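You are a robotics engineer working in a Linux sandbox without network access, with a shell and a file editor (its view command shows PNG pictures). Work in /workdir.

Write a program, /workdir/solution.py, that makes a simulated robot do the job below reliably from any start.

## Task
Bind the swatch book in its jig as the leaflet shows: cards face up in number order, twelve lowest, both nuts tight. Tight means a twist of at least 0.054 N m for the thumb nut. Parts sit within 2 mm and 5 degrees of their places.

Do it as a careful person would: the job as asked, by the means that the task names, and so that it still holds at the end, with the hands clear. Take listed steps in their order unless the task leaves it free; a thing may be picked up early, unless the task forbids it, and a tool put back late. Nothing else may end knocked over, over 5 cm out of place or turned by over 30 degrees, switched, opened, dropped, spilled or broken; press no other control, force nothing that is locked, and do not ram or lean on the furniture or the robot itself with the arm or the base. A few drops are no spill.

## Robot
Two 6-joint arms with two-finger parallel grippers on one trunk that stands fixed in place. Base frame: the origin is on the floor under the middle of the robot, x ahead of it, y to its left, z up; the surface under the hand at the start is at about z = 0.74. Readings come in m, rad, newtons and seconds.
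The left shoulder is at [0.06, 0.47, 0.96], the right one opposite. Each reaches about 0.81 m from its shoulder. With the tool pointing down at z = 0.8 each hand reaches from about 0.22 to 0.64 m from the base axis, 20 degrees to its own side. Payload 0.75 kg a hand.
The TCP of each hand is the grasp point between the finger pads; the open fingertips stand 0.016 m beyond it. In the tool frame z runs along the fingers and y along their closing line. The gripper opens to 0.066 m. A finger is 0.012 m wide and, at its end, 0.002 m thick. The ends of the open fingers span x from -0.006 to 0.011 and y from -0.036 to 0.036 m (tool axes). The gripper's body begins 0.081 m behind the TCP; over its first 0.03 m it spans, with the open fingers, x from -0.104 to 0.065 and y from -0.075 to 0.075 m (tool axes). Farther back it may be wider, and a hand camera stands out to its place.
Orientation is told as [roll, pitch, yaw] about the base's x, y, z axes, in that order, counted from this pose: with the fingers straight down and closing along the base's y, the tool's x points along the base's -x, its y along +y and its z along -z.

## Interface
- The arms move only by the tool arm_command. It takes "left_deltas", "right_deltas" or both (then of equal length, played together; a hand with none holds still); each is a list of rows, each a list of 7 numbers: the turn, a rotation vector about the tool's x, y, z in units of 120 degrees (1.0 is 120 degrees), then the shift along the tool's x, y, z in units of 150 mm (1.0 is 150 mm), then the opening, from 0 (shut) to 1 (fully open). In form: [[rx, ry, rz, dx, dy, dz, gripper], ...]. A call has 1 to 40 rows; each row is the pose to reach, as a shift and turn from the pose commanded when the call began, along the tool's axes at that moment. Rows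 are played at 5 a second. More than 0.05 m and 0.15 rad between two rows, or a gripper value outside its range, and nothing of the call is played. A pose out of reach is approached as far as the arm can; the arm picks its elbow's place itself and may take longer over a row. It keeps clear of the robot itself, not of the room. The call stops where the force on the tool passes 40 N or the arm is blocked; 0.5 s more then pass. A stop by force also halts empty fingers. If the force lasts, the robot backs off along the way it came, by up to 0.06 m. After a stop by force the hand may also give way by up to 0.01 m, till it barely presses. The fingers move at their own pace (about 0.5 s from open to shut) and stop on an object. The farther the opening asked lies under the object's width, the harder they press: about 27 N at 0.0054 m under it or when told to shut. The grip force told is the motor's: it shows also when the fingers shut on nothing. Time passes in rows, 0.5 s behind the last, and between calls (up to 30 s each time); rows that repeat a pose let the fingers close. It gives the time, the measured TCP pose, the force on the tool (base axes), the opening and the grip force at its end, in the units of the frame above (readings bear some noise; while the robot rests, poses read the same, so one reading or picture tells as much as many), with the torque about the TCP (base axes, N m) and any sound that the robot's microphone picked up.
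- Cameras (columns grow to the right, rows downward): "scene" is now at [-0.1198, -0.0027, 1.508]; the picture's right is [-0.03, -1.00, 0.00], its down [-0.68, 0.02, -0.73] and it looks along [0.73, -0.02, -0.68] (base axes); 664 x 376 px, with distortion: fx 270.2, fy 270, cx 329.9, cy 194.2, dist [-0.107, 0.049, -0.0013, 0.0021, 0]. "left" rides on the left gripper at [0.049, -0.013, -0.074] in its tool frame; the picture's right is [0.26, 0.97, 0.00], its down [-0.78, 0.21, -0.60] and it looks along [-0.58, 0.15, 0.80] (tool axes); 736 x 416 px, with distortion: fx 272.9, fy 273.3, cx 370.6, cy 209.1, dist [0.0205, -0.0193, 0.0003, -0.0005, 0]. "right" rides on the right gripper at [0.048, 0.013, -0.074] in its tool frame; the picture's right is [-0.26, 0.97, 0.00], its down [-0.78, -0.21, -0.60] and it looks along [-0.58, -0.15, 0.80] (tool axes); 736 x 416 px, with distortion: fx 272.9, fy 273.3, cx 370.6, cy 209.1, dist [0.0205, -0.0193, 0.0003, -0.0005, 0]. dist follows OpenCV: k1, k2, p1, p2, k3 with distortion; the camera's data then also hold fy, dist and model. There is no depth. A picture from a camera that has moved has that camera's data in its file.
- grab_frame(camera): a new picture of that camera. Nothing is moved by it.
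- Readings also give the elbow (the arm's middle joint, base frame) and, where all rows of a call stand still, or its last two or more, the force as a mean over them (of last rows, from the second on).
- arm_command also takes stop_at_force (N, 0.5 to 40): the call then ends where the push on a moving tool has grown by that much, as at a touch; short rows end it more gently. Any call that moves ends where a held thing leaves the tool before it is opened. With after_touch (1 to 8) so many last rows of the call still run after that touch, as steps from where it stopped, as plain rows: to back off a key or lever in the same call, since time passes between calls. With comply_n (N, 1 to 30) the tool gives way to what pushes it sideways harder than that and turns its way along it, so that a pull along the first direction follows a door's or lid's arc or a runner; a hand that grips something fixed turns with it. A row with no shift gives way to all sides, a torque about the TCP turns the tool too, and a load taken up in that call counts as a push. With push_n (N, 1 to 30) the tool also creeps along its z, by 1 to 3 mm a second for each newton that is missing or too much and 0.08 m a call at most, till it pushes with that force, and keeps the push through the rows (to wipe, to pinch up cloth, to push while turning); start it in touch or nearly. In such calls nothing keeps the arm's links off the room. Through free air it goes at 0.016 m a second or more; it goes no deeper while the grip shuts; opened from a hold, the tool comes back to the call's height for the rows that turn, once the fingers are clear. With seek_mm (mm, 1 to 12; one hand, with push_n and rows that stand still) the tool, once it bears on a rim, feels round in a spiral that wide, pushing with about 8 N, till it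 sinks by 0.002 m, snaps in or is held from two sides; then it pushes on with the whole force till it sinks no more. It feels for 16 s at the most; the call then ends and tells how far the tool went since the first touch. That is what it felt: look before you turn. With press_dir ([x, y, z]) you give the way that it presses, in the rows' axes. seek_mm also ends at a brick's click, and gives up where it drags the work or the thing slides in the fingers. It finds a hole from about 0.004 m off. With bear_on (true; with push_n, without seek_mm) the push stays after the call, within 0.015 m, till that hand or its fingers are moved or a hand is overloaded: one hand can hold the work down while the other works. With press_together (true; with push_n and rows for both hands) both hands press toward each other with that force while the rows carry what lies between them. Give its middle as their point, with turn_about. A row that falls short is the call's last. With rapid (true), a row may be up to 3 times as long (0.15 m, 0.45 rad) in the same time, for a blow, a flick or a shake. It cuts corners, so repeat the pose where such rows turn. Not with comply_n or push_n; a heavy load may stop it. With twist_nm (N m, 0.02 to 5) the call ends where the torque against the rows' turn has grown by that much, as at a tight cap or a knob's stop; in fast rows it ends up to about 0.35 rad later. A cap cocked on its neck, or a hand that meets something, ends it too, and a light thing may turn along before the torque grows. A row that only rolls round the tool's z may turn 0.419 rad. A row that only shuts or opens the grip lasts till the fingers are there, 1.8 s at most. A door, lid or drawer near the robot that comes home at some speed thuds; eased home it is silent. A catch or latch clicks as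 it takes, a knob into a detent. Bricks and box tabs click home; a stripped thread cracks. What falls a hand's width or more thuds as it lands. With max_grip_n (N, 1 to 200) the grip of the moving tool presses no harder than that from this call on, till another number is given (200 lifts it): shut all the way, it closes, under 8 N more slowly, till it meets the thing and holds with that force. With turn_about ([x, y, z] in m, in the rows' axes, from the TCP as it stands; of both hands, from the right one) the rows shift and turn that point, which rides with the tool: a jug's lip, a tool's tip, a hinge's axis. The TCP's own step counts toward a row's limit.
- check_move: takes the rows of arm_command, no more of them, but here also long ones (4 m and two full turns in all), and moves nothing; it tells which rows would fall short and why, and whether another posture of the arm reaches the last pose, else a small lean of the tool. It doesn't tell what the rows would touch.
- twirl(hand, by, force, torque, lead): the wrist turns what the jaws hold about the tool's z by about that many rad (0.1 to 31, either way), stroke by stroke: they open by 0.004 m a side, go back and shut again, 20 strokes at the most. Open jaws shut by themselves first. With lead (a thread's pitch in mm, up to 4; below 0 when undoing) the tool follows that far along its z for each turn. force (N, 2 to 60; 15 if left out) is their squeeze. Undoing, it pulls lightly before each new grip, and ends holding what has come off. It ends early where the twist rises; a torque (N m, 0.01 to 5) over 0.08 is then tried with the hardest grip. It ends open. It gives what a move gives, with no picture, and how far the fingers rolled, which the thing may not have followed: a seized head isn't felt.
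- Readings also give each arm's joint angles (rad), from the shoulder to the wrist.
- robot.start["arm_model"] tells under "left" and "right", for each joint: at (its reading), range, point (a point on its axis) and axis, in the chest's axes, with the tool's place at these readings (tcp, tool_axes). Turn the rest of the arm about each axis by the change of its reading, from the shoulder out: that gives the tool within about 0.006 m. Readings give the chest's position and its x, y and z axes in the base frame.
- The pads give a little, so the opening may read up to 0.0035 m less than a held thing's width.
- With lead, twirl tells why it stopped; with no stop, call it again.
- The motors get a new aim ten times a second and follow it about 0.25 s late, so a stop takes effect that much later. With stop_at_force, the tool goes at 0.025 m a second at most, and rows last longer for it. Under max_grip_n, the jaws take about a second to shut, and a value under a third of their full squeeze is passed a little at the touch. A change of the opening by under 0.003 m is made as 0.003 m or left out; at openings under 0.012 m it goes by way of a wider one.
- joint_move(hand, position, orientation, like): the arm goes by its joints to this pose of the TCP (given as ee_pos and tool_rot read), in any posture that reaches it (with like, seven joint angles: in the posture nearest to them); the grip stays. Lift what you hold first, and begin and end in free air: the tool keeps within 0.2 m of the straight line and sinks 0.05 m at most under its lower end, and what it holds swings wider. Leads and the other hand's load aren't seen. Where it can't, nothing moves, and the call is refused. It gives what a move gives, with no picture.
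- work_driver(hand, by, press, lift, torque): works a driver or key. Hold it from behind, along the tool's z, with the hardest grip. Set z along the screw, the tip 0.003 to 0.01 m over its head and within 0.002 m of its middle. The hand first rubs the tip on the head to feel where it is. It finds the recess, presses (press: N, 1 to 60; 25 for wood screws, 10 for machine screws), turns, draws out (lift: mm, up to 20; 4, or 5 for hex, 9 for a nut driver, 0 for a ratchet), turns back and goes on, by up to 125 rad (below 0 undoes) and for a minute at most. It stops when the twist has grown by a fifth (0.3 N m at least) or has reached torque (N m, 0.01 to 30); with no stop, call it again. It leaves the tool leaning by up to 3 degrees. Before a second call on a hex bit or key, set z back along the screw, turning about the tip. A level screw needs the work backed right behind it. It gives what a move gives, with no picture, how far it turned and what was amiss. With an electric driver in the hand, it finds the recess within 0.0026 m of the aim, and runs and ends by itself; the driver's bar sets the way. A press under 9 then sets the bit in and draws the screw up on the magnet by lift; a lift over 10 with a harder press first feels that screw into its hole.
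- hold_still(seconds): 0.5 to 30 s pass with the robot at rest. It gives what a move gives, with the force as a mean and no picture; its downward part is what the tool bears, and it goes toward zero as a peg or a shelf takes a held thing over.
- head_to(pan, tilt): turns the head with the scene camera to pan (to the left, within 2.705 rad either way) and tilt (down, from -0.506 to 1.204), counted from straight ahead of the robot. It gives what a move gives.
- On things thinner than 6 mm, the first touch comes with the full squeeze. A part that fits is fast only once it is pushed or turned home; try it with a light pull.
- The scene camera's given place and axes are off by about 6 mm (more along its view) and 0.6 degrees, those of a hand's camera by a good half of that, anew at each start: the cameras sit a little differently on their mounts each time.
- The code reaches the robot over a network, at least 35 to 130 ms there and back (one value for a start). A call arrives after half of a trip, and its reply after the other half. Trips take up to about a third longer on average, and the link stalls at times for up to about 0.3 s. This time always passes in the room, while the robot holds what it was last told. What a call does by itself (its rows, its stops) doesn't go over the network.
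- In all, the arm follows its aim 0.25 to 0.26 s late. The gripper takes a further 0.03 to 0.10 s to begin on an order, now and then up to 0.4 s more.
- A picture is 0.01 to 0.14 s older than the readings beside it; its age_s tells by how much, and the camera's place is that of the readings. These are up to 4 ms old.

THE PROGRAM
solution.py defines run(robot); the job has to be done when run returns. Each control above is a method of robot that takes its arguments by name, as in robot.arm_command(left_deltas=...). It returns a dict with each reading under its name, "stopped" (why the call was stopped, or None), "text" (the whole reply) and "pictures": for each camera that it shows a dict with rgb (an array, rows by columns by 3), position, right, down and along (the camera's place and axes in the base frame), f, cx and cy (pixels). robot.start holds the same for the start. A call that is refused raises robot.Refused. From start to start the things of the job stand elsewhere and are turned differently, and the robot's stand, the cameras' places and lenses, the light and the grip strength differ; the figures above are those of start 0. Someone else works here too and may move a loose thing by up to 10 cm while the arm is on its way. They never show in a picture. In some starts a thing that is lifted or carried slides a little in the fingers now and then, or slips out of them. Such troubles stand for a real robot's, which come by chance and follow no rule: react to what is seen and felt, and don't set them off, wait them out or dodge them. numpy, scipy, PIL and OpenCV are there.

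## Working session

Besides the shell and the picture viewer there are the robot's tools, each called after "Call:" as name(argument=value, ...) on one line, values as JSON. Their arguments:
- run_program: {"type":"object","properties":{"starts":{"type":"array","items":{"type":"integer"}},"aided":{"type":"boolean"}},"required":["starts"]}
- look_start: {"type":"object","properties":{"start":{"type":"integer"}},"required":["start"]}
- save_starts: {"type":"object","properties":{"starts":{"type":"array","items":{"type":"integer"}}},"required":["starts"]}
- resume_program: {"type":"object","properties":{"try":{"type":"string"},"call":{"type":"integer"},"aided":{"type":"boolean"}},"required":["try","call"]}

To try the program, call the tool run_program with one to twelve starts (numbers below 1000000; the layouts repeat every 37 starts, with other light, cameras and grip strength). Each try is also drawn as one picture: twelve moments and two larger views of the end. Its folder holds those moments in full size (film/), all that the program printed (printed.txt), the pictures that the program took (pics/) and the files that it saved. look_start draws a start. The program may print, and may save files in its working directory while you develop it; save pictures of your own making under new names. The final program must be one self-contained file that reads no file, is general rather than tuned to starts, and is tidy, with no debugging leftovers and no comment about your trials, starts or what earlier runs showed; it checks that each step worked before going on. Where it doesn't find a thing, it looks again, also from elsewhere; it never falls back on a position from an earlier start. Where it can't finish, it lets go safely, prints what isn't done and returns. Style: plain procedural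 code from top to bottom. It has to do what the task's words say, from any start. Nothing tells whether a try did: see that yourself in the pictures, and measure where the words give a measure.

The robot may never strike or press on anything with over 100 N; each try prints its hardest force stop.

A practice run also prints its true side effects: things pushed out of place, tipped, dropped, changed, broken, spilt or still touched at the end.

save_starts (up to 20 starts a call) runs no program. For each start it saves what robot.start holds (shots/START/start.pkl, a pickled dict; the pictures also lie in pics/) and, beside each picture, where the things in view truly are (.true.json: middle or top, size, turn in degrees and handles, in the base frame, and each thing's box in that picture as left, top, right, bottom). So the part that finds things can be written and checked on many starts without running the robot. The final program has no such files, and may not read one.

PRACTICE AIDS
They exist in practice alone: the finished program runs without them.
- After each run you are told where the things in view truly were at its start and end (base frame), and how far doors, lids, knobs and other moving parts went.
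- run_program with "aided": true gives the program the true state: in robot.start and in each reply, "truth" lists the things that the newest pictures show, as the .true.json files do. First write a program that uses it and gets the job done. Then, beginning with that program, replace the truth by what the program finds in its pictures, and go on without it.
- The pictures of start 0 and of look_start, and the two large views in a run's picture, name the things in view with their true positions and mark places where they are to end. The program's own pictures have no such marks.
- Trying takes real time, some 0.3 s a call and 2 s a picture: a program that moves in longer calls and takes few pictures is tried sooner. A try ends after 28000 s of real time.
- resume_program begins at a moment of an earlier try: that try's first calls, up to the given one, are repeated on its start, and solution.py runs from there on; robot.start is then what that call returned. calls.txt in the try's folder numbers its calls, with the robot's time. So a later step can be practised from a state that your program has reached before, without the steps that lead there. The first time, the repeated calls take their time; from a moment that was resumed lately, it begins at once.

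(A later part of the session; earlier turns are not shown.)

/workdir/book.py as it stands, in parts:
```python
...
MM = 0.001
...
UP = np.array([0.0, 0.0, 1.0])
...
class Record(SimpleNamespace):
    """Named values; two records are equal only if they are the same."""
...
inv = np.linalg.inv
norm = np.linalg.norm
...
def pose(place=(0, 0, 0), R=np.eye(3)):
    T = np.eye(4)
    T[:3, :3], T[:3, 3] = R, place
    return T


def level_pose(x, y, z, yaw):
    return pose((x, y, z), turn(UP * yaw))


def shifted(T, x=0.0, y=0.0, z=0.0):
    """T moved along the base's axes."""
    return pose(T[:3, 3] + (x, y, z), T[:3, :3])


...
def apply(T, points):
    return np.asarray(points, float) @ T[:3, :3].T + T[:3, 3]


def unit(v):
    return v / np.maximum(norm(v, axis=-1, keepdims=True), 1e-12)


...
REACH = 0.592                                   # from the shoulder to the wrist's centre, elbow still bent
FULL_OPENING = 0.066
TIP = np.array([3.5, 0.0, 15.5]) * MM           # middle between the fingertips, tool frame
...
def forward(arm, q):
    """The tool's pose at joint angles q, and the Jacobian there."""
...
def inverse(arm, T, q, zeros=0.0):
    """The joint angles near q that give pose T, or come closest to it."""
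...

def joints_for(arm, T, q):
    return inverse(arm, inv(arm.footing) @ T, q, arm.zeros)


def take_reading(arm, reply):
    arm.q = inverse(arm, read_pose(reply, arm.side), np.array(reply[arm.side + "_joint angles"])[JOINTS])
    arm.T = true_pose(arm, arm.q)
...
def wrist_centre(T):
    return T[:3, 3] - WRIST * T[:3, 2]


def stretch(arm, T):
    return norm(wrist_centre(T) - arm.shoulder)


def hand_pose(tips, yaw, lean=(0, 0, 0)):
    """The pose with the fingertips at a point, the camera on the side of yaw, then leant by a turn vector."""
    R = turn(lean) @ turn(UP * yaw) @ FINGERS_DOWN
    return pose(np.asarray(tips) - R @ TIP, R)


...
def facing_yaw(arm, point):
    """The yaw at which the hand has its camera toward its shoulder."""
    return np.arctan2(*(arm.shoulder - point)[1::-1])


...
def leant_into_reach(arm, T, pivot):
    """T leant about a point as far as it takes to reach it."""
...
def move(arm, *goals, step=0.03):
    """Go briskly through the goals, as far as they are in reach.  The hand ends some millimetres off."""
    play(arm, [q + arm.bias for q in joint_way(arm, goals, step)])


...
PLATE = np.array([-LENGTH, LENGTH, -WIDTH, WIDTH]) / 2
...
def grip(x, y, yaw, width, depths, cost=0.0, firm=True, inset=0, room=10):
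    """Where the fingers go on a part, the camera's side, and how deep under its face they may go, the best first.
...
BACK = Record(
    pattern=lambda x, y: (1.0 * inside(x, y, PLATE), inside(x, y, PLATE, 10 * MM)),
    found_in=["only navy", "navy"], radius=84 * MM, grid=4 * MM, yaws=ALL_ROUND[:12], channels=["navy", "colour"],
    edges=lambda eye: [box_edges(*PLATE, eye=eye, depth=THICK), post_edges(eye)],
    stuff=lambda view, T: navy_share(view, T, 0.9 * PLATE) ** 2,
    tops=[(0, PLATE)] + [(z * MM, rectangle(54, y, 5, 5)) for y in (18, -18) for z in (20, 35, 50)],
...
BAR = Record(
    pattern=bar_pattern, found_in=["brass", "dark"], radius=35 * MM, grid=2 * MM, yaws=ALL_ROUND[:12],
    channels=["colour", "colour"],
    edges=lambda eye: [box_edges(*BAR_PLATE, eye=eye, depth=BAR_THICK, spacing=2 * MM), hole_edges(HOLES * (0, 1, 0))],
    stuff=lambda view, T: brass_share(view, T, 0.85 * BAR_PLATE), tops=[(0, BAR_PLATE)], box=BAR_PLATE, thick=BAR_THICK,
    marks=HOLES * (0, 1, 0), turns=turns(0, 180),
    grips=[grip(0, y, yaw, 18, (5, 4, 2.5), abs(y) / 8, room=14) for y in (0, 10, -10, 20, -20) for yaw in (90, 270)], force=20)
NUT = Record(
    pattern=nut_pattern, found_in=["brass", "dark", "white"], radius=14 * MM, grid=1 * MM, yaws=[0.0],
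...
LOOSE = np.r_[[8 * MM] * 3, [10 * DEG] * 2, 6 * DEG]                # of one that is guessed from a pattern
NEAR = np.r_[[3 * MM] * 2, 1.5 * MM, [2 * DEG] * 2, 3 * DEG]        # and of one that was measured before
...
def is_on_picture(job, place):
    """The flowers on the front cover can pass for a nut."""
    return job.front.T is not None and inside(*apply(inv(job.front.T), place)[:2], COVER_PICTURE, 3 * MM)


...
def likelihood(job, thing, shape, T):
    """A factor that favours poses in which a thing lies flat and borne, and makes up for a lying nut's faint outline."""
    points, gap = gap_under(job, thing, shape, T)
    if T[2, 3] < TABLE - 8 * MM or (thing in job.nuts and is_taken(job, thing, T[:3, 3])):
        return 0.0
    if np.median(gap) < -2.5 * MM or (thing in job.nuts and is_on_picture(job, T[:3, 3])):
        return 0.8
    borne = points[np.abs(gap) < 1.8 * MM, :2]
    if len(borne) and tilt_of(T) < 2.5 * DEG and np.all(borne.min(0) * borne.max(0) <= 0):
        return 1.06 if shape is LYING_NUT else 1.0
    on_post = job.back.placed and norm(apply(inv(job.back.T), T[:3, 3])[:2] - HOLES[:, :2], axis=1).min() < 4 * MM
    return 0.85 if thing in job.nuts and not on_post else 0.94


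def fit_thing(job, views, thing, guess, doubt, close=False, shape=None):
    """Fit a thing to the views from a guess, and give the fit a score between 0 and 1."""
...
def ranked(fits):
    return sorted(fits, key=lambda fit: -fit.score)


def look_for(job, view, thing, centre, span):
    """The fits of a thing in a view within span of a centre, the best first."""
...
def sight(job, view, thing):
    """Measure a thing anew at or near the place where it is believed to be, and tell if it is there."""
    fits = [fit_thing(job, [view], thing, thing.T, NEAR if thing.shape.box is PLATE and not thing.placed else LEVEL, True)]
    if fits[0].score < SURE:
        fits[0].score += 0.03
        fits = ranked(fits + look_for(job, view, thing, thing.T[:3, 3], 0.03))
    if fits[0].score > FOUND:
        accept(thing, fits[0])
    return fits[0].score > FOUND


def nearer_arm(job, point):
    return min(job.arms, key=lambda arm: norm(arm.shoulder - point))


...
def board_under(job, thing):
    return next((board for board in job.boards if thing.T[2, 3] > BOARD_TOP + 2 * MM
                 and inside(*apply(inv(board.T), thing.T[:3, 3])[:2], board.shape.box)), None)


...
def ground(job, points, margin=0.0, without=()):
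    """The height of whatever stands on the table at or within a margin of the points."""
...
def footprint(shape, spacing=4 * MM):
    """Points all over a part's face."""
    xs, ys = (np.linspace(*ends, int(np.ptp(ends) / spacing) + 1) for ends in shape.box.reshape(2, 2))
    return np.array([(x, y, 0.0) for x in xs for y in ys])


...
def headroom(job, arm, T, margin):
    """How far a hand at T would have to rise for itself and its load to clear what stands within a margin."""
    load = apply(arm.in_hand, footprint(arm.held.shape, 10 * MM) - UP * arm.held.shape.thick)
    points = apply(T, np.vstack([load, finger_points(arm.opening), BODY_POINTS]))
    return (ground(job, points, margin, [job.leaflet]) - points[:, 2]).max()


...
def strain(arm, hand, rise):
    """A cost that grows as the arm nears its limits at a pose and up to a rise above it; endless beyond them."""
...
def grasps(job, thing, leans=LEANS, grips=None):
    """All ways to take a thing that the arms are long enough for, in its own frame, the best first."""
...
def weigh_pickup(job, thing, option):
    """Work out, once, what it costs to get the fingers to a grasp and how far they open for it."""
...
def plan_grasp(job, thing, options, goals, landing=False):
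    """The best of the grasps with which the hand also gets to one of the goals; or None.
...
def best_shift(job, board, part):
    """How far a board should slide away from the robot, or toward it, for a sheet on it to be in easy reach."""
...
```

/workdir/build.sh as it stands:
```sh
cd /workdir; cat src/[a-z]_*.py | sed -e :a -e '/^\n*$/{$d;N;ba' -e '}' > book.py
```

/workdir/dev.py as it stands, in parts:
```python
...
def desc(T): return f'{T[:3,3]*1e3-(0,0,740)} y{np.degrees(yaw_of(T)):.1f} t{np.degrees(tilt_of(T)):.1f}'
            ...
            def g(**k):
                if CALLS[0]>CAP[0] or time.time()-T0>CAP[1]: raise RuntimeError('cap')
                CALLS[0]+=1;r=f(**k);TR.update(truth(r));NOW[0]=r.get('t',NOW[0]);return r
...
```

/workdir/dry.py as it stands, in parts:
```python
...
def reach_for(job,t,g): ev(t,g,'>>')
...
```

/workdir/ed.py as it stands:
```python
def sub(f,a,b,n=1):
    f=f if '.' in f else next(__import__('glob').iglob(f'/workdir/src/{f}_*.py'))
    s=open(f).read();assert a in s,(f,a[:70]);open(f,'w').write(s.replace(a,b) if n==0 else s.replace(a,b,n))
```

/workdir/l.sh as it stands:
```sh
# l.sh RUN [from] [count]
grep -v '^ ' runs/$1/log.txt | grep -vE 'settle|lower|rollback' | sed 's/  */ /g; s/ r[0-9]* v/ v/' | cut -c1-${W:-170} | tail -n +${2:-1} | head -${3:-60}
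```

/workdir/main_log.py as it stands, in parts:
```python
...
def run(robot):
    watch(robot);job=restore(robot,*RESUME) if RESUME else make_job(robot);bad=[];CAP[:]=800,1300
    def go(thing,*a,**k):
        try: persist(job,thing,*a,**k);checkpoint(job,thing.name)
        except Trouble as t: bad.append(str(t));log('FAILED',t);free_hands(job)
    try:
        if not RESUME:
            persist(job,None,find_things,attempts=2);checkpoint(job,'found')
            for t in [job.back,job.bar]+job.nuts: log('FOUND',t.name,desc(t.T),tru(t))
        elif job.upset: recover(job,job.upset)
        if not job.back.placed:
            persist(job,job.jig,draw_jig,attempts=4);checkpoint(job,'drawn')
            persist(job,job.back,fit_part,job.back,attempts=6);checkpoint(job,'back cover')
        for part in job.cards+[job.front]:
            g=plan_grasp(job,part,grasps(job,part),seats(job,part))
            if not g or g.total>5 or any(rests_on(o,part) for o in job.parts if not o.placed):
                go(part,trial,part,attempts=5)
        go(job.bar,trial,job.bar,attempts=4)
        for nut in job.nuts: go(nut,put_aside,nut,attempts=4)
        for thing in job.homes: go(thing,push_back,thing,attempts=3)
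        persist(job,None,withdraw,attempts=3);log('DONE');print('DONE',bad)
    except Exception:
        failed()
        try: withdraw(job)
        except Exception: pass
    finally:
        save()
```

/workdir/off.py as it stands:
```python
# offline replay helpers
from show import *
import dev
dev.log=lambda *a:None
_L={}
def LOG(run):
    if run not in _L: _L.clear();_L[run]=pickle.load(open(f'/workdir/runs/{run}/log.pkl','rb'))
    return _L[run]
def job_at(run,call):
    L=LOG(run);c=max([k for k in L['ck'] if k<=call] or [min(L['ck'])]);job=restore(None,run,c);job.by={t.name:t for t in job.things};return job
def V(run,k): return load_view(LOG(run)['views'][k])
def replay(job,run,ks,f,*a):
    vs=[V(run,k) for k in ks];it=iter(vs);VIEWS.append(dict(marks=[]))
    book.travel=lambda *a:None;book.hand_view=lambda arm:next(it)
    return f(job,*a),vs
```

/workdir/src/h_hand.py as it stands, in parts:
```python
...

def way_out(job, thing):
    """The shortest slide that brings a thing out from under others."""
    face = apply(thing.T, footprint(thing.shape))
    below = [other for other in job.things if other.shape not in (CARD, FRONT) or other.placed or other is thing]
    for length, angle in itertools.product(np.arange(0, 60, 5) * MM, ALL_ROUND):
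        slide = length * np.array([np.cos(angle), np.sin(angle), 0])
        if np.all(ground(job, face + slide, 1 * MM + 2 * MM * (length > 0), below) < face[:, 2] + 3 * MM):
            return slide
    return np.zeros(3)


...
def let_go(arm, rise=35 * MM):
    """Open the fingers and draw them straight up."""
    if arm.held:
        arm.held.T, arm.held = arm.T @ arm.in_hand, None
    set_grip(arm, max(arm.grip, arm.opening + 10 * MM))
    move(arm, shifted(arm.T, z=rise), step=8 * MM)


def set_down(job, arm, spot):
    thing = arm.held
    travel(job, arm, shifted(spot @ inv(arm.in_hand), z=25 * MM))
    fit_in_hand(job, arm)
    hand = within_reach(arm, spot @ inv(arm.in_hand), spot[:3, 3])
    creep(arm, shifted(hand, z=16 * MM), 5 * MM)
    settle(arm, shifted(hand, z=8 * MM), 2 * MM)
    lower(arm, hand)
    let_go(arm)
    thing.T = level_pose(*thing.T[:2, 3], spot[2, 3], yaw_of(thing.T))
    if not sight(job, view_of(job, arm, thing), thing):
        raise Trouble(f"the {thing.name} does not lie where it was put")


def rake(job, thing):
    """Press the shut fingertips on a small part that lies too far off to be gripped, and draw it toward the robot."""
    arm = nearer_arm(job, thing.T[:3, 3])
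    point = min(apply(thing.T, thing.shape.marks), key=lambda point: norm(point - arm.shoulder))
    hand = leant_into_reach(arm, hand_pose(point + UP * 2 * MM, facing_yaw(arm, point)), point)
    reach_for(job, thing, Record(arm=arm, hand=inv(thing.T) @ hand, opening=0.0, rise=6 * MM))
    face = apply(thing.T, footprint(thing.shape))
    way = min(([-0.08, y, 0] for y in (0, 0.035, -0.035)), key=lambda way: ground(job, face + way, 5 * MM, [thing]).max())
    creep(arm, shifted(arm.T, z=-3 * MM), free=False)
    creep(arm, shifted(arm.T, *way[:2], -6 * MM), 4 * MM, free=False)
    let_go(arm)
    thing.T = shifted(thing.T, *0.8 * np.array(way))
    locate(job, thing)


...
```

```bash
cd /workdir && for s in 110 98; do echo == $s; n=$(grep -n "CHECKPOINT back cover" runs/034_start$s/log.txt | head -1 | cut -d: -f1); tail -n +$n runs/034_start$s/log.txt | grep -v "CHECKP\|^ " | sed 's/  */ /g; s/ r[0-9]* v/ v/' | cut -c1-150 | head -42; done
```

```text
== 110
[266 474s v97] TAKE spine bar right cost0.0 lean50 at [-1.34 18.74 1.29] w0 o0
[269 487s v98] sight spine bar True s0.90/0.96/1.00 [618.39 -63.68 8.13] y83.9 t24.5 d [ 0.37 -0.16 -0.49] true [618. -57. 5.] y-96.0 t23 
[276 496s v98] lower 2 [1.88 1.52 1.82]
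[284 512s v100] close spine bar 0.00 s0.49/0.50/0.72 [ 0.55 -0.04 0.75] true [617. -54. 2.] y-92.0 t0
[288 520s v102] close spine bar 0.73 s0.73/0.77/0.95 [ 581.43 -174.68 20.59] y1.4 t19.2 true [617. -54. 2.] y-92.0 t0
[288 520s v102] TAKE front cover right cost5.4 lean30 at [10. 0. -0.65] w56 o66
[290 532s v103] sight front cover True s1.00/1.00/1.00 [ 592.6 -146.54 16.85] y89.0 t0.5 d [0.66 0.06 0.13] true [ 593. -140. 15.] y90.0 t0 
[295 539s v103] lower 2 [ 0.31 0.22 -0.99]
[298 542s v104] inhand s1.00/1.00/0.86 d [ 0.45 -0.17 0.63] [ 0.28 -0.03 0.51] open 55.4 F8.3
[300 545s v105] inhand s1.00/1.00/0.86 d [-0.04 -0.01 0.04] [-0.18 0.07 -0.18] open 55.4 F8.1
[304 550s v105] lower 2 [1.01 2.99 2.36]
[307 553s v106] sight front cover True s1.00/1.00/1.00 [ 340.59 -273.99 8.74] y89.6 t0.5 d [-0.36 0.72 -0.26] true [ 343. -270. 7.] y90.0 t0 
[307 553s v106] TAKE spine bar right cost0.9 lean0 at [ 0. 0. -4.] w18 o32
[310 565s v107] sight spine bar False s0.03/0.19/0.71 [ 581.43 -174.68 20.59] y1.4 t19.2 d [0. 0. 0.] true [617. -54. 2.] y-92.0 t0 
[310 565s v107] TROUBLE the spine bar is not where it was; trying again
[317 580s v109] close back cover 0.96 s0.96/0.96/0.89 [409.58 53.65 30.22] y89.7 t0.0 true [408. 59. 55.] y90.0 t0
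[320 587s v110] BOARD right board [-0.77 1.44] -0.3
[324 594s v112] close spine bar 0.00 s0.00/0.16/1.00 [ 0.58 -0.17 0.76] true [617. -54. 2.] y-92.0 t0
[328 602s v114] close spine bar 0.98 s0.98/0.98/1.00 [619.1 -60.18 1.96] y86.8 t2.2 true [617. -54. 2.] y-92.0 t0
[328 602s v114] TAKE spine bar right cost0.0 lean33 at [-0.75 18.78 1.68] w0 o0
[330 607s v115] sight spine bar True s0.90/0.96/1.00 [619.69 -60.17 1.94] y86.9 t2.2 d [ 0.59 0.01 -0.02] true [617. -54. 2.] y-92.0 t0 
[335 614s v115] lower 2 [2.22 1.93 1.88]
[343 629s v117] close spine bar 0.98 s0.98/0.98/1.00 [541.73 -26.75 4.8 ] y79.0 t0.1 true [541. -20. 2.] y-101.0 t0
[343 629s v117] TAKE spine bar right cost0.0 lean22 at [-0.61 18.43 1.85] w0 o0
[346 636s v118] sight spine bar True s1.00/1.00/1.00 [541.92 -26.64 4.45] y78.9 t0.1 d [ 0.19 0.12 -0.35] true [541. -20. 2.] y-101.0 t0 
[352 644s v118] lower 2 [ 0.87 -0.13 1.12]
[360 659s v120] close spine bar 0.00 s0.23/0.44/1.00 [ 0.48 -0.05 0.74] true [543. -19. 2.] y-100.0 t0
[364 667s v122] close spine bar 0.00 s0.36/0.38/1.00 [ 0.48 -0.05 0.74] true [543. -19. 2.] y-100.0 t0
[372 681s v126] close spine bar 0.97 s0.97/0.97/1.00 [543.76 -25.53 4.43] y79.0 t0.1 true [543. -19. 2.] y-100.0 t0
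[372 681s v126] FAILED the spine bar has been drawn nearer
[374 684s v126] TAKE first nut right cost0.0 lean0 at [-0.94 -0.34 -7.5 ] w14 o28
[376 688s v127] sight first nut True s1.00/1.00/1.00 [ 471.05 -397.23 9.47] y0.0 t0.0 d [ 0.13 0.12 -0.19] 
[379 692s v127] settle 2 calls [-0.26 0.36 0.16]
[380 694s v127] lower 1 [-1.16 0.61 -1. ]
[383 697s v128] inhand s0.91/0.91/0.40 d [-0.21 -0.15 0. ] [-0.01 0.08 0. ] open 13.9 F13.4
[385 700s v129] inhand s0.86/0.86/0.40 d [0.02 0.02 0. ] [-0. 0.04 0. ] open 13.9 F13.9
[388 704s v129] lower 1 [ 1.88 -1.44 0.33]
[391 707s v130] sight first nut True s0.97/0.97/1.00 [ 342.46 -146.85 15.89] y44.9 t0.0 d [-0.23 -0.76 -0.11] 
[391 707s v130] TAKE second nut right cost0.0 lean0 at [-0.77 -0.64 -7.5 ] w14 o28
[394 711s v131] sight second nut True s0.99/0.99/1.00 [ 279.37 -155.84 10.57] y0.0 t0.0 d [ 0.07 0.34 -0.19] 
[401 719s v131] settle 6 calls [ 1.03 -1.99 -0.38]
[402 720s v131] lower 1 [1.28 0.93 0.62]
== 98
[211 383s v87] TAKE spine bar right cost0.0 lean14 at [ 0.34 18.35 1.94] w0 o0
[214 395s v88] sight spine bar True s0.86/0.83/1.00 [565.76 -90.25 3.79] y170.9 t0.1 d [ 0.71 1.03 -0.29] true [572. -94. 5.] y-13.0 t7 
[223 407s v88] lower 2 [2.19 2.46 4.92]
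[231 423s v90] close spine bar 0.90 s0.90/0.90/0.89 [ 495.25 -125.01 10. ] y149.2 t1.7 true [ 503. -127. 8.] y-31.0 t0
[231 423s v90] TAKE spine bar right cost10.6 lean5 at [ 0. -20. -3.59] w18 o24
[234 433s v91] sight spine bar True s0.94/0.94/1.00 [ 495.53 -124.82 9.78] y149.2 t1.7 d [ 0.28 0.19 -0.22] true [ 503. -127. 8.] y-31.0 t0 
[238 439s v91] lower 2 [1.61 1.3 0.85]
[241 446s v91] ADRIFT right creep lift [525.03 -76.08 156.42] y-121.3 t6.4 t: 445.9 left_ee_pos: [0.3113, 0.4694, 0.9658] left_tool_rot: [-0.009, -0.0
[241 446s v91] TROUBLE the right arm falls short; trying again
[247 472s v91] lower 3 [ 6.73 5.97 142.6 ]
[254 486s v93] close back cover 0.96 s0.96/0.96/0.91 [425.11 11.76 30.74] y90.5 t0.0 true [434. 11. 55.] y90.0 t0
[259 494s v94] BOARD right board [-6.53 -3.44] 0.8
[263 502s v96] close spine bar 0.88 s0.91/0.97/1.00 [506.94 -92.75 7.91] y159.3 t15.1 true [516. -95. 6.] y-22.0 t7
[263 502s v96] TAKE spine bar right cost6.8 lean35 at [ 0. 0. -1.3] w18 o32
[266 506s v97] sight spine bar False s0.67/0.68/1.00 [506.94 -92.75 7.91] y159.3 t15.1 d [0. 0. 0.] true [516. -95. 6.] y-22.0 t7 
[266 506s v97] TROUBLE the spine bar is not where it was; trying again
[273 522s v99] close back cover 0.96 s0.96/0.96/0.85 [425.43 11.55 30.74] y90.4 t0.0 true [434. 11. 55.] y90.0 t0
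[276 528s v100] BOARD right board [ 0.01 -0.12] 0.0
[280 536s v102] close spine bar 0.91 s0.91/0.97/1.00 [507.04 -92.64 7.44] y159.4 t15.1 true [516. -95. 6.] y-22.0 t7
[280 536s v102] TAKE spine bar right cost6.8 lean35 at [ 0. 0. -1.3] w18 o32
[283 541s v103] sight spine bar False s0.68/0.69/1.00 [507.04 -92.64 7.44] y159.4 t15.1 d [0. 0. 0.] true [516. -95. 6.] y-22.0 t7 
[283 541s v103] FAILED the spine bar is not where it was
[285 544s v103] TAKE first nut right cost0.3 lean10 at [-0.98 0. -6.51] w14 o28
[288 550s v104] sight first nut True s0.95/0.95/1.00 [ 258.36 -450.71 9.16] y0.0 t0.1 d [-0.59 0.03 -0.12] 
[293 556s v104] settle 4 calls [-0.45 0.2 0.27]
[294 558s v104] lower 1 [-6.39 -0.31 -0.15]
[297 562s v105] inhand s0.86/0.86/0.31 d [-0.65 0.08 0. ] [-0.03 -0.03 -0. ] open 14.0 F13.2
[299 565s v106] inhand s1.00/1.00/0.29 d [-0.08 0.1 0. ] [-0.04 -0.08 -0. ] open 14.0 F13.4
[302 568s v106] lower 1 [-0.27 -0.15 -0.17]
[305 571s v107] sight first nut True s0.99/0.99/0.88 [ 306.09 -274.23 15.91] y45.1 t0.1 d [ 0.35 0.01 -0.09] 
[305 571s v107] TAKE second nut right cost0.8 lean20 at [-0.88 -0.32 -5.55] w14 o28
[308 575s v108] sight second nut True s0.97/0.97/1.00 [ 217.25 -351.96 10.07] y-0.0 t0.1 d [-0.1 -0.28 0.02] 
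[314 582s v108] settle 5 calls [-0.19 -0.64 -0.46]
[315 584s v108] lower 1 [1. 0.9 0.63]
[318 587s v109] inhand s1.00/1.00/0.51 d [-0.03 -0.15 0. ] [ 0.05 -0.06 0. ] open 14.3 F14.4
[320 589s v110] inhand s0.90/0.90/0.51 d [-0.17 0. 0. ] [ 0.02 -0.07 0. ] open 14.3 F14.1
[325 595s v110] lower 2 [ 0.39 -0.05 -0.2 ]
[328 597s v111] sight second nut True s0.94/0.94/0.95 [ 305.2 -317.85 15.87] y0.2 t0.0 d [-0.04 -0.05 -0.13] 
[331 602s v111] DONE
```

```bash
cd /workdir && python show.py 034_start110 3 0.66 97 99 102 116 117 126 && cp pics/m.png pics/m1.png && python show.py 034_start98 3 0.66 88 90 91 96 97 103 && python - <<'E'
import cv2,numpy as np
cv2.imwrite('pics/m.png',np.vstack([cv2.imread('pics/m1.png'),cv2.imread('pics/m.png')]))
E
```

```text
(no output)
```

View /workdir/pics/m.png

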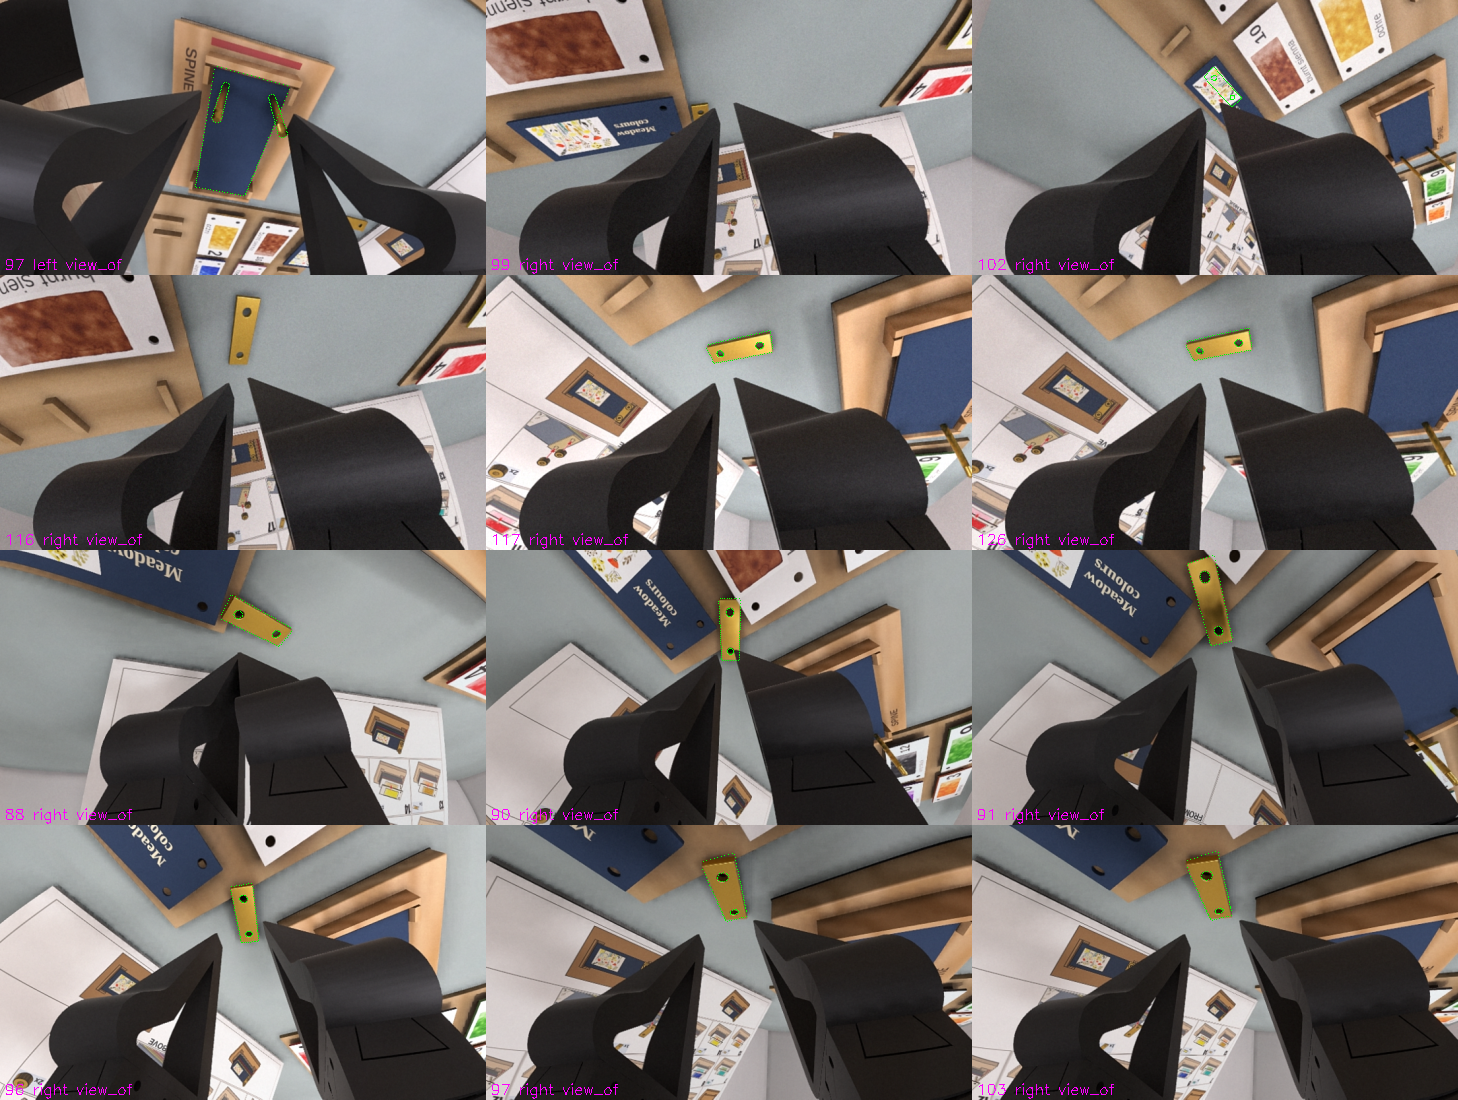

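```bash
cd /workdir && grep "ADRIFT" runs/034_start*/log.txt | cut -c1-100; grep "ADRIFT" runs/034_start98/log.txt | cut -c100-1200; awk '$1>=236 && $1<=248' runs/034_start98/calls.txt | tr '\n' ';'; sed -n 80,83p dev.py; cat > t18.py <<'E'
from off import *
job=job_at('034_start98',241);arm=job.arms[1];print(desc(arm.T),np.degrees(arm.q).round(1),desc(arm.origin),arm.held.name,desc(arm.in_hand+pose((0,0,.74))-np.eye(4)))
H=arm.origin@arm.grasp.hand;print(desc(H),headroom(job,arm,H,.003),stretch(arm,H),strain(arm,H,.036))
E
python t18.py
```

```text
runs/034_start91/log.txt:[192 355s r336 v72] ADRIFT right move travel [252.37 175.75  55.51] y95.6 t
runs/034_start98/log.txt:[241 446s r425 v91] ADRIFT right creep lift [525.03 -76.08 156.42] y-121.3 
s: [0.3113, 0.4694, 0.9658] left_tool_rot: [-0.009, -0.057, 0.01] left_force: [1.
236 436.8 s arm_command;237 438.2 s arm_command;238 439.4 s arm_command;239 441.1 s arm_command;240 444.9 s arm_command;241 445.9 s arm_command;242 446.7 s arm_command;243 448.1 s arm_command;244 450.6 s arm_command;245 459.6 s arm_command;246 468.4 s arm_command;247 471.6 s arm_command;248 472.6 s arm_command;def _(old,arm):
    log('ADRIFT',arm.side,inspect.stack()[4].function,inspect.stack()[5].function,desc(arm.T),str(arm.reply.get('stopped') or arm.reply.get('text'))[:100].replace('\n',' '));old(arm)
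@hook('settle')
def _(old,arm,goal,tol=1.5e-3,points=TIP,tries=6):
[525.03 -76.08 156.42] y-121.3 t6.4 [ 39.8  61.9  19.2   0.   91.4 -14.2] [510.53 -98.84   9.78] y149.2 t1.7 spine bar [25.36 -0.   14.44] y90.0 t5.0
[522.88 -77.54  21.77] y-120.9 t4.2 0.012607447465307176 0.6183459032961861 inf
```

```bash
cd /workdir && cat > t18.py <<'E'
from off import *
run='034_start98';job=job_at(run,266);arm=job.arms[1]
print(np.degrees(arm.limits).round(0).tolist())
best=max((stretch(arm,forward(arm,np.r_[0,0.5,q,0,1,0])[0]),np.degrees(q)) for q in np.linspace(*arm.limits[2],400));print(best)
bar=job.bar;print(desc(bar.T),bar.T[:3,2].round(2))
for k in (95,96,97,103):
    v=V(run,k);VIEWS.append(dict(marks=[]))
    for f in look_for(job,v,bar,bar.T[:3,3],.03)[:3]+[fit_thing(job,[v],bar,bar.T,d,True) for d in (LEVEL,NEAR,LOOSE)]: print(k,round(f.score,2),round(f.support,2),desc(f.T),f.T[:3,2].round(2))
E
python t18.py; CROP=200,20,520,240 python show.py 034_start98 3 1.6 95 96 97
```

```text
[[-175.0, 175.0], [-104.0, 70.0], [2.0, 178.0], [-175.0, 175.0], [-105.0, 126.0], [-175.0, 175.0]]
(np.float64(0.6057014533809679), np.float64(11.263355115048864))
[506.94 -92.75   7.91] y159.3 t15.1 [-0.18  0.19  0.97]
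95 0.9 0.96 [508.25 -93.18   3.32] y159.9 t15.4 [-0.24  0.11  0.96]
95 0.89 0.95 [508.54 -93.19   2.55] y159.8 t15.3 [-0.24  0.12  0.96]
95 0.88 0.93 [508.36 -93.16   2.82] y159.8 t18.8 [-0.29  0.15  0.95]
95 0.94 1.0 [506.76 -93.13   7.69] y159.2 t15.1 [-0.18  0.19  0.97]
95 0.94 1.0 [507.09 -93.07   6.88] y159.3 t15.5 [-0.19  0.19  0.96]
95 0.94 1.0 [508.2  -93.13   3.62] y159.6 t14.1 [-0.2   0.14  0.97]
96 0.91 0.97 [508.06 -91.27   5.22] y158.1 t4.9 [-0.    0.08  1.  ]
96 0.82 0.82 [508.57 -90.57   3.99] y158.2 t0.0 [-0.  0.  1.]
96 0.44 0.47 [495.53 -73.17  11.33] y75.5 t5.1 [0.09 0.01 1.  ]
96 0.92 0.98 [507.19 -92.26   7.82] y159.3 t15.0 [-0.18  0.19  0.97]
96 0.92 0.98 [507.32 -92.15   7.5 ] y159.1 t14.1 [-0.17  0.18  0.97]
96 0.94 1.0 [508.07 -91.26   5.19] y158.2 t5.9 [-0.04  0.1   0.99]
97 0.41 0.44 [506.82 -94.36   5.57] y161.3 t15.0 [-0.26  0.03  0.97]
97 0.41 0.44 [506.82 -94.53   5.74] y161.2 t11.9 [-0.21  0.02  0.98]
97 0.41 0.44 [508.14 -93.95   6.92] y162.8 t12.4 [-0.06 -0.21  0.98]
97 0.64 0.68 [506.68 -92.32   7.63] y159.1 t15.1 [-0.18  0.19  0.97]
97 0.62 0.66 [506.98 -92.04   7.24] y159.1 t14.8 [-0.17  0.19  0.97]
97 0.92 0.98 [510.68 -88.87   3.18] y158.8 t5.8 [-0.05  0.09  0.99]
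103 0.41 0.44 [507.23 -94.55   5.37] y161.4 t12.4 [-0.21  0.01  0.98]
103 0.41 0.43 [504.47 -97.95   9.89] y161.0 t0.0 [ 0. -0.  1.]
103 0.39 0.41 [507.6  -94.15   4.83] y161.6 t14.4 [-0.25  0.01  0.97]
103 0.61 0.65 [506.76 -92.63   7.66] y159.1 t15.1 [-0.18  0.19  0.97]
103 0.68 0.72 [507.17 -92.36   7.23] y158.7 t14.9 [-0.18  0.19  0.97]
103 0.89 0.95 [511.23 -88.68   2.52] y159.1 t6.7 [-0.07  0.09  0.99]
```

View /workdir/pics/m.png

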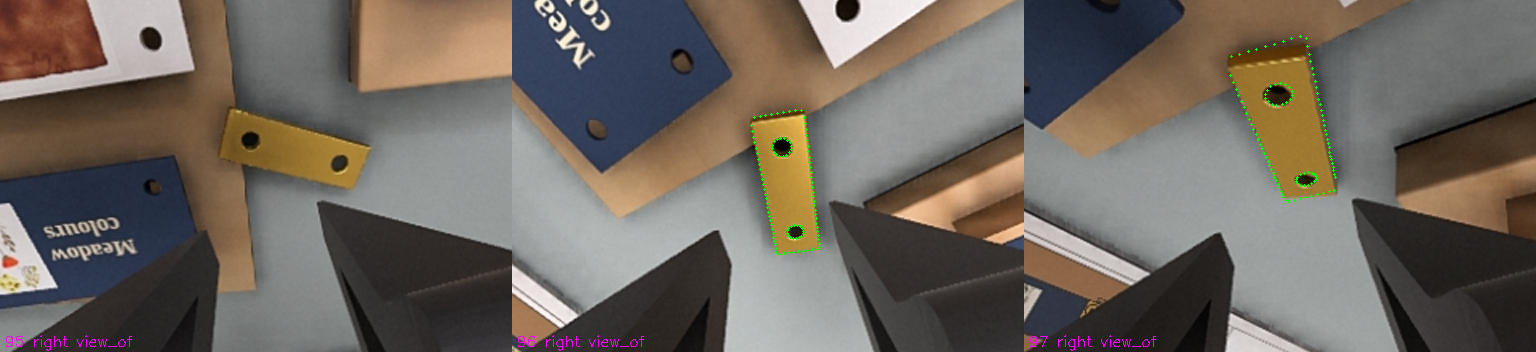

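```bash
cd /workdir && cat > e9.py <<'E'
from ed import sub
sub('d','''for y in (0, 10, -10, 20, -20) for yaw in (90, 270)], force=20)''','''for y in (0, 10, -10, 20, -20) for yaw in (90, 270)]
    + [grip(0, 0, yaw, 56, (5, 4, 2.5), 1.5, False) for yaw in (0, 180)], force=20)''')
sub('f','''    if np.median(gap) < -2.5 * MM or (thing in job.nuts and is_on_picture(job, T[:3, 3])):''','''    if np.median(gap) < -2.5 * MM or (shape.box is not PLATE and is_on_picture(job, T[:3, 3])):''')
sub('f','''    """The flowers on the front cover can pass for a nut."""''','''    """The flowers on the front cover can pass for brass."""''')
sub('f','''        fits[0].score += 0.03
        fits = ranked(fits + look_for(job, view, thing, thing.T[:3, 3], 0.03))''','''        fits[0].score += 0.03
        if thing.shape in (BAR, BACK) and not thing.placed:
            fits.append(fit_thing(job, [view], thing, thing.T, np.r_[NEAR[:3], LOOSE[3:]], True))
        fits = ranked(fits + look_for(job, view, thing, thing.T[:3, 3], 0.03))''')
sub('b','''def joints_for(arm, T, q):
    return inverse(arm, inv(arm.footing) @ T, q, arm.zeros)
''','''def joints_for(arm, T, q):
    """The joint angles near q that truly put the hand at T, or as close to it as the straight arm gets."""
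    T = inv(arm.footing) @ T
    away = wrist_centre(T) - arm.shoulder
    return inverse(arm, shifted(T, *unit(away) * min(0.0, STRAIGHT_ARM - norm(away))), q, arm.zeros)
''')
sub('b','''FULL_OPENING = 0.066''','''STRAIGHT_ARM = 0.604
FULL_OPENING = 0.066''')
sub('h','''def way_out(job, thing):
    """The shortest slide that brings a thing out from under others."""''','''def way_out(job, arm, thing):
    """The shortest slide within the arm's reach that brings a gripped thing out from under others."""''')
sub('h''','''below) < face[:, 2] + 3 * MM):
''','''below) < face[:, 2] + 3 * MM) \\
                and strain(arm, shifted(arm.T, *slide), 0.0) < np.inf:
''')
sub('h','''way_out(job, thing)
    arm.held''','''way_out(job, arm, thing)
    arm.held''')
s=open('src/h_hand.py').read();a=s.index('    arm = nearer_arm(job, thing.T[:3, 3])\n    point = min(');b=s.index('    let_go(arm)\n    thing.T = shifted(thing.T, *0.8')
s=s[:a]+'''    point, face = thing.T[:3, 3], apply(thing.T, footprint(thing.shape))
    arm = nearer_arm(job, point)
    hand = leant_into_reach(arm, hand_pose(point + UP * 2 * MM, facing_yaw(arm, point)), point)
    reach_for(job, thing, Record(arm=arm, hand=inv(thing.T) @ hand, opening=0.0, rise=6 * MM))
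    way = min(([-0.08, y, 0] for y in (0, 0.035, -0.035)), key=lambda way: ground(job, face + way, 5 * MM, [thing]).max())
    pressing = shifted(arm.T, z=-9 * MM)
    move(arm, pressing, shifted(pressing, *way), step=4 * MM)
'''+s[b:]
open('src/h_hand.py','w').write(s)
E
python e9.py && sh build.sh && cat > t18.py <<'E'
from off import *
run='034_start98';job=job_at(run,266);bar=job.bar;T=bar.T
for k in (97,103):
    bar.T=T;v=V(run,k);VIEWS.append(dict(marks=[]));print(sight(job,v,bar),desc(bar.T))
for run,call in(('034_start110',266),('034_start110',311),('034_start110',372),('034_start98',211)):
    job=job_at(run,call);bar=job.bar
    if call==311: bar.T=level_pose(.6191,-.0602,.744,np.radians(87))
    if call==372: bar.T=level_pose(.542,-.0267,.744,np.radians(79))
    o=grasps(job,bar);g=plan_grasp(job,bar,o,[bar.T],True)
    print(run,desc(bar.T),g and (g.arm.side,g.total,g.width),min([x.cost+weigh_pickup(job,bar,x) for x in o],default=None))
E
python t18.py; python dry.py 36 24 35
```

```text
False [506.94 -92.75   7.91] y159.3 t15.1
True [507.57 -92.16   7.3 ] y158.2 t7.4
034_start110 [618.02 -63.52   8.62] y83.7 t24.5 None None
034_start110 [619.1 -60.2   4. ] y87.0 t0.0 None inf
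034_start110 [542.  -26.7   4. ] y79.0 t0.0 ('right', np.float64(4.848969344371575), 0.056) 4.744675474007667
034_start98 [565.05 -91.27   4.08] y170.3 t0.1 None inf
36 14s >jigL-80 ~secR(4) ~bacR bacR(5) 2R(3) froR(4) >>spiR ~spiR(6) spiL ~firR firL ~secR secL >>jigL84
24 4s bacR(4) ~firR froR spiR(6) ~firR firL ~secR secL(4)
35 16s >jigR-155 ~bacR(5) bacR >lefL-48 froR(6) spiR >>firR ~firR firR ~secR(4) secL >>jigR159 >lefL48
```

```bash
cd /workdir && python - <<'E'
from ed import sub
sub('f','''thing.T, np.r_[NEAR[:3], LOOSE[3:]], True))''','''thing.T, np.r_[LOOSE[:2], 3 * MM, LOOSE[3:]], True))''')
E
sh build.sh; python t18.py | head -2; for s in 84 82 77 109 95; do echo == $s; grep -E "FOUND|TROUBLE|found real" runs/034_start$s/log.txt | grep -v "no way" | sed 's/  */ /g; s/ r[0-9]* v/ v/' | cut -c1-110; done; for s in 110 91 98; do grep -E "FOUND.*nut|found real" runs/034_start$s/log.txt | sed 's/  */ /g; s/ r[0-9]* v/ v/' | cut -c1-110; done
```

```text
True [509.69 -90.     4.69] y158.3 t5.4
True [509.25 -90.82   5.35] y158.1 t5.9
== 84
[91 171s v43] CHECKPOINT found real 161s
[91 171s v43] FOUND back cover [ 735.85 -312.38 2.76] y-109.4 t0.4 true [ 738. -318. 27.] y-110.0 t0
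[91 171s v43] FOUND spine bar [ 356.76 -242.41 9.94] y141.0 t10.5 true [ 360. -247. 7.] y141.0 t12
[91 171s v43] FOUND first nut [ 430.04 -440.52 10.04] y0.0 t0.0 
[91 171s v43] FOUND second nut [ 354.8 -334.78 9.63] y-0.0 t0.0 
[182 328s v61] TROUBLE the second nut is not where it was; trying again
== 82
[180 327s v83] CHECKPOINT found real 286s
[180 327s v83] FOUND back cover [ 507.3 -569.3 14.33] y-103.6 t13.0 true [ 508. -574. 39.] y-103.0 t13
[180 327s v83] FOUND spine bar [317.23 -73.85 2.93] y158.0 t0.3 true [317. -74. 2.] y-22.0 t0
[180 327s v83] FOUND first nut [ 342.57 -129.7 9.76] y-0.0 t0.1 
[180 327s v83] FOUND second nut [ 252.95 -531.43 15.96] y0.0 t0.1 
== 77
[112 213s v52] CHECKPOINT found real 206s
[112 213s v52] FOUND back cover [ 332.58 -310.02 12.66] y-90.3 t3.9 true [ 330. -311. 37.] y-90.0 t4
[112 213s v52] FOUND spine bar [294.44 -77.68 4.45] y89.3 t0.9 true [292. -77. 2.] y-91.0 t0
[112 213s v52] FOUND first nut [ 403.27 -488.21 10.3 ] y-0.0 t0.1 
[112 213s v52] FOUND second nut [ 283.26 -231.78 16.64] y-0.0 t0.1 
== 109
[132 264s v62] CHECKPOINT found real 259s
[132 264s v62] FOUND back cover [ 730.21 -373.37 2.96] y95.3 t0.2 true [ 730. -372. 27.] y95.0 t0
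[132 264s v62] FOUND spine bar [ 366.05 -467.66 9.21] y161.1 t10.0 true [ 366. -466. 8.] y-17.0 t11
[132 264s v62] FOUND first nut [ 350.9 -418.23 10.39] y-0.0 t0.0 
[132 264s v62] FOUND second nut [ 324.26 -461.28 10.36] y0.0 t0.1 
== 95
[109 222s v51] CHECKPOINT found real 226s
[109 222s v51] FOUND back cover [ 735.56 -303.83 10.55] y38.8 t7.4 true [ 738. -303. 35.] y39.0 t7
[109 222s v51] FOUND spine bar [ 464.7 -162.65 19.31] y42.5 t20.4 true [ 465. -164. 17.] y43.0 t20
[109 222s v51] FOUND first nut [411.32 -70.65 10.05] y-0.0 t0.1 
[109 222s v51] FOUND second nut [ 324.56 -385.31 10.54] y-0.0 t0.0 
[199 358s v68] TROUBLE the back cover does not lie in its place; trying again
[160 308s v74] CHECKPOINT found real 279s
[160 308s v74] FOUND first nut [ 470.91 -397.35 9.66] y0.0 t0.0 
[160 308s v74] FOUND second nut [ 279.3 -156.18 10.77] y0.0 t0.0 
[115 225s v55] CHECKPOINT found real 226s
[115 225s v55] FOUND first nut [ 256.75 -460.17 10.12] y-0.0 t0.0 
[115 225s v55] FOUND second nut [262.31 -8.88 10.74] y-0.0 t0.1 
[152 293s v72] CHECKPOINT found real 280s
[152 293s v72] FOUND first nut [ 258.95 -450.74 9.29] y0.0 t0.1 
[152 293s v72] FOUND second nut [ 217.35 -351.69 10.05] y0.0 t0.0 
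```

```bash
cd /workdir && n=$(grep -n "TROUBLE the second nut" runs/034_start84/log.txt | cut -d: -f1); sed -n "$((n-8)),$((n+8))p" runs/034_start84/log.txt | grep -v "CHECKP" | sed 's/  */ /g; s/ r[0-9]* v/ v/' | cut -c1-140; python - <<'E'
s=open('/workdir/main_log.py').read()
s=s.replace("            if not g or g.total>5 or any(","            if not g and board_under(job,part) is job.boards[0] and not best_shift(job,job.boards[0],part): continue\n            if not g or g.total>5 or any(")
open('/workdir/main_log.py','w').write(s)
E
cp main_log.py solution.py
```

```text
[164 306s v57] sight spine bar True s0.94/1.00/1.00 [ 356.54 -242.25 9.64] y141.0 t10.5 d [-0.22 0.16 -0.29] true [ 360. -246. 7.] y141.0 t1
[168 312s v57] lower 2 [-0.91 0.26 -1.19]
[171 315s v58] inhand s0.96/0.96/0.65 d [-0.25 0.08 0.51] [ 0.05 -1.12 -0.27] open 17.1 F16.2
[173 318s v59] inhand s0.89/0.89/0.67 d [-0.37 -0.29 0.59] [ 0.24 -0.53 0.29] open 17.1 F15.8
[177 323s v59] lower 2 [0.05 1.38 1.02]
[180 325s v60] sight spine bar True s0.99/0.99/1.00 [ 396.63 -288.07 9.82] y91.7 t0.0 d [-0.37 -1.17 -0.18] true [ 400. -292. 8.] y91.0 t0 
[180 325s v60] TAKE second nut right cost0.0 lean0 at [-1. 0. -7.5] w14 o28
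[182 328s v61] sight second nut False s0.03/0.30/1.00 [ 354.8 -334.78 9.63] y-0.0 t0.0 d [0. 0. 0.] 
[182 328s v61] TROUBLE the second nut is not where it was; trying again
[189 341s v63] close back cover 0.97 s0.97/0.97/0.94 [447.25 17.98 30.83] y91.2 t0.0 true [452. 13. 55.] y91.0 t0
[192 346s v64] BOARD right board [-3.05 -1.33] -0.2
[196 354s v66] close second nut 0.00 s0.00/0.30/1.00 [ 0.35 -0.33 0.75] 
[200 361s v68] close second nut 0.97 s0.97/0.97/1.00 [ 337.69 -384.55 10.05] y-0.0 t0.0 
[200 361s v68] TAKE second nut right cost0.1 lean5 at [-0.94 -0.34 -7. ] w14 o28
[202 365s v69] sight second nut True s0.97/0.97/1.00 [ 338.1 -384.84 9.86] y-0.0 t0.0 d [ 0.41 -0.28 -0.19] 
[206 370s v69] settle 3 calls [ 0.07 0.43 -0.59]
```

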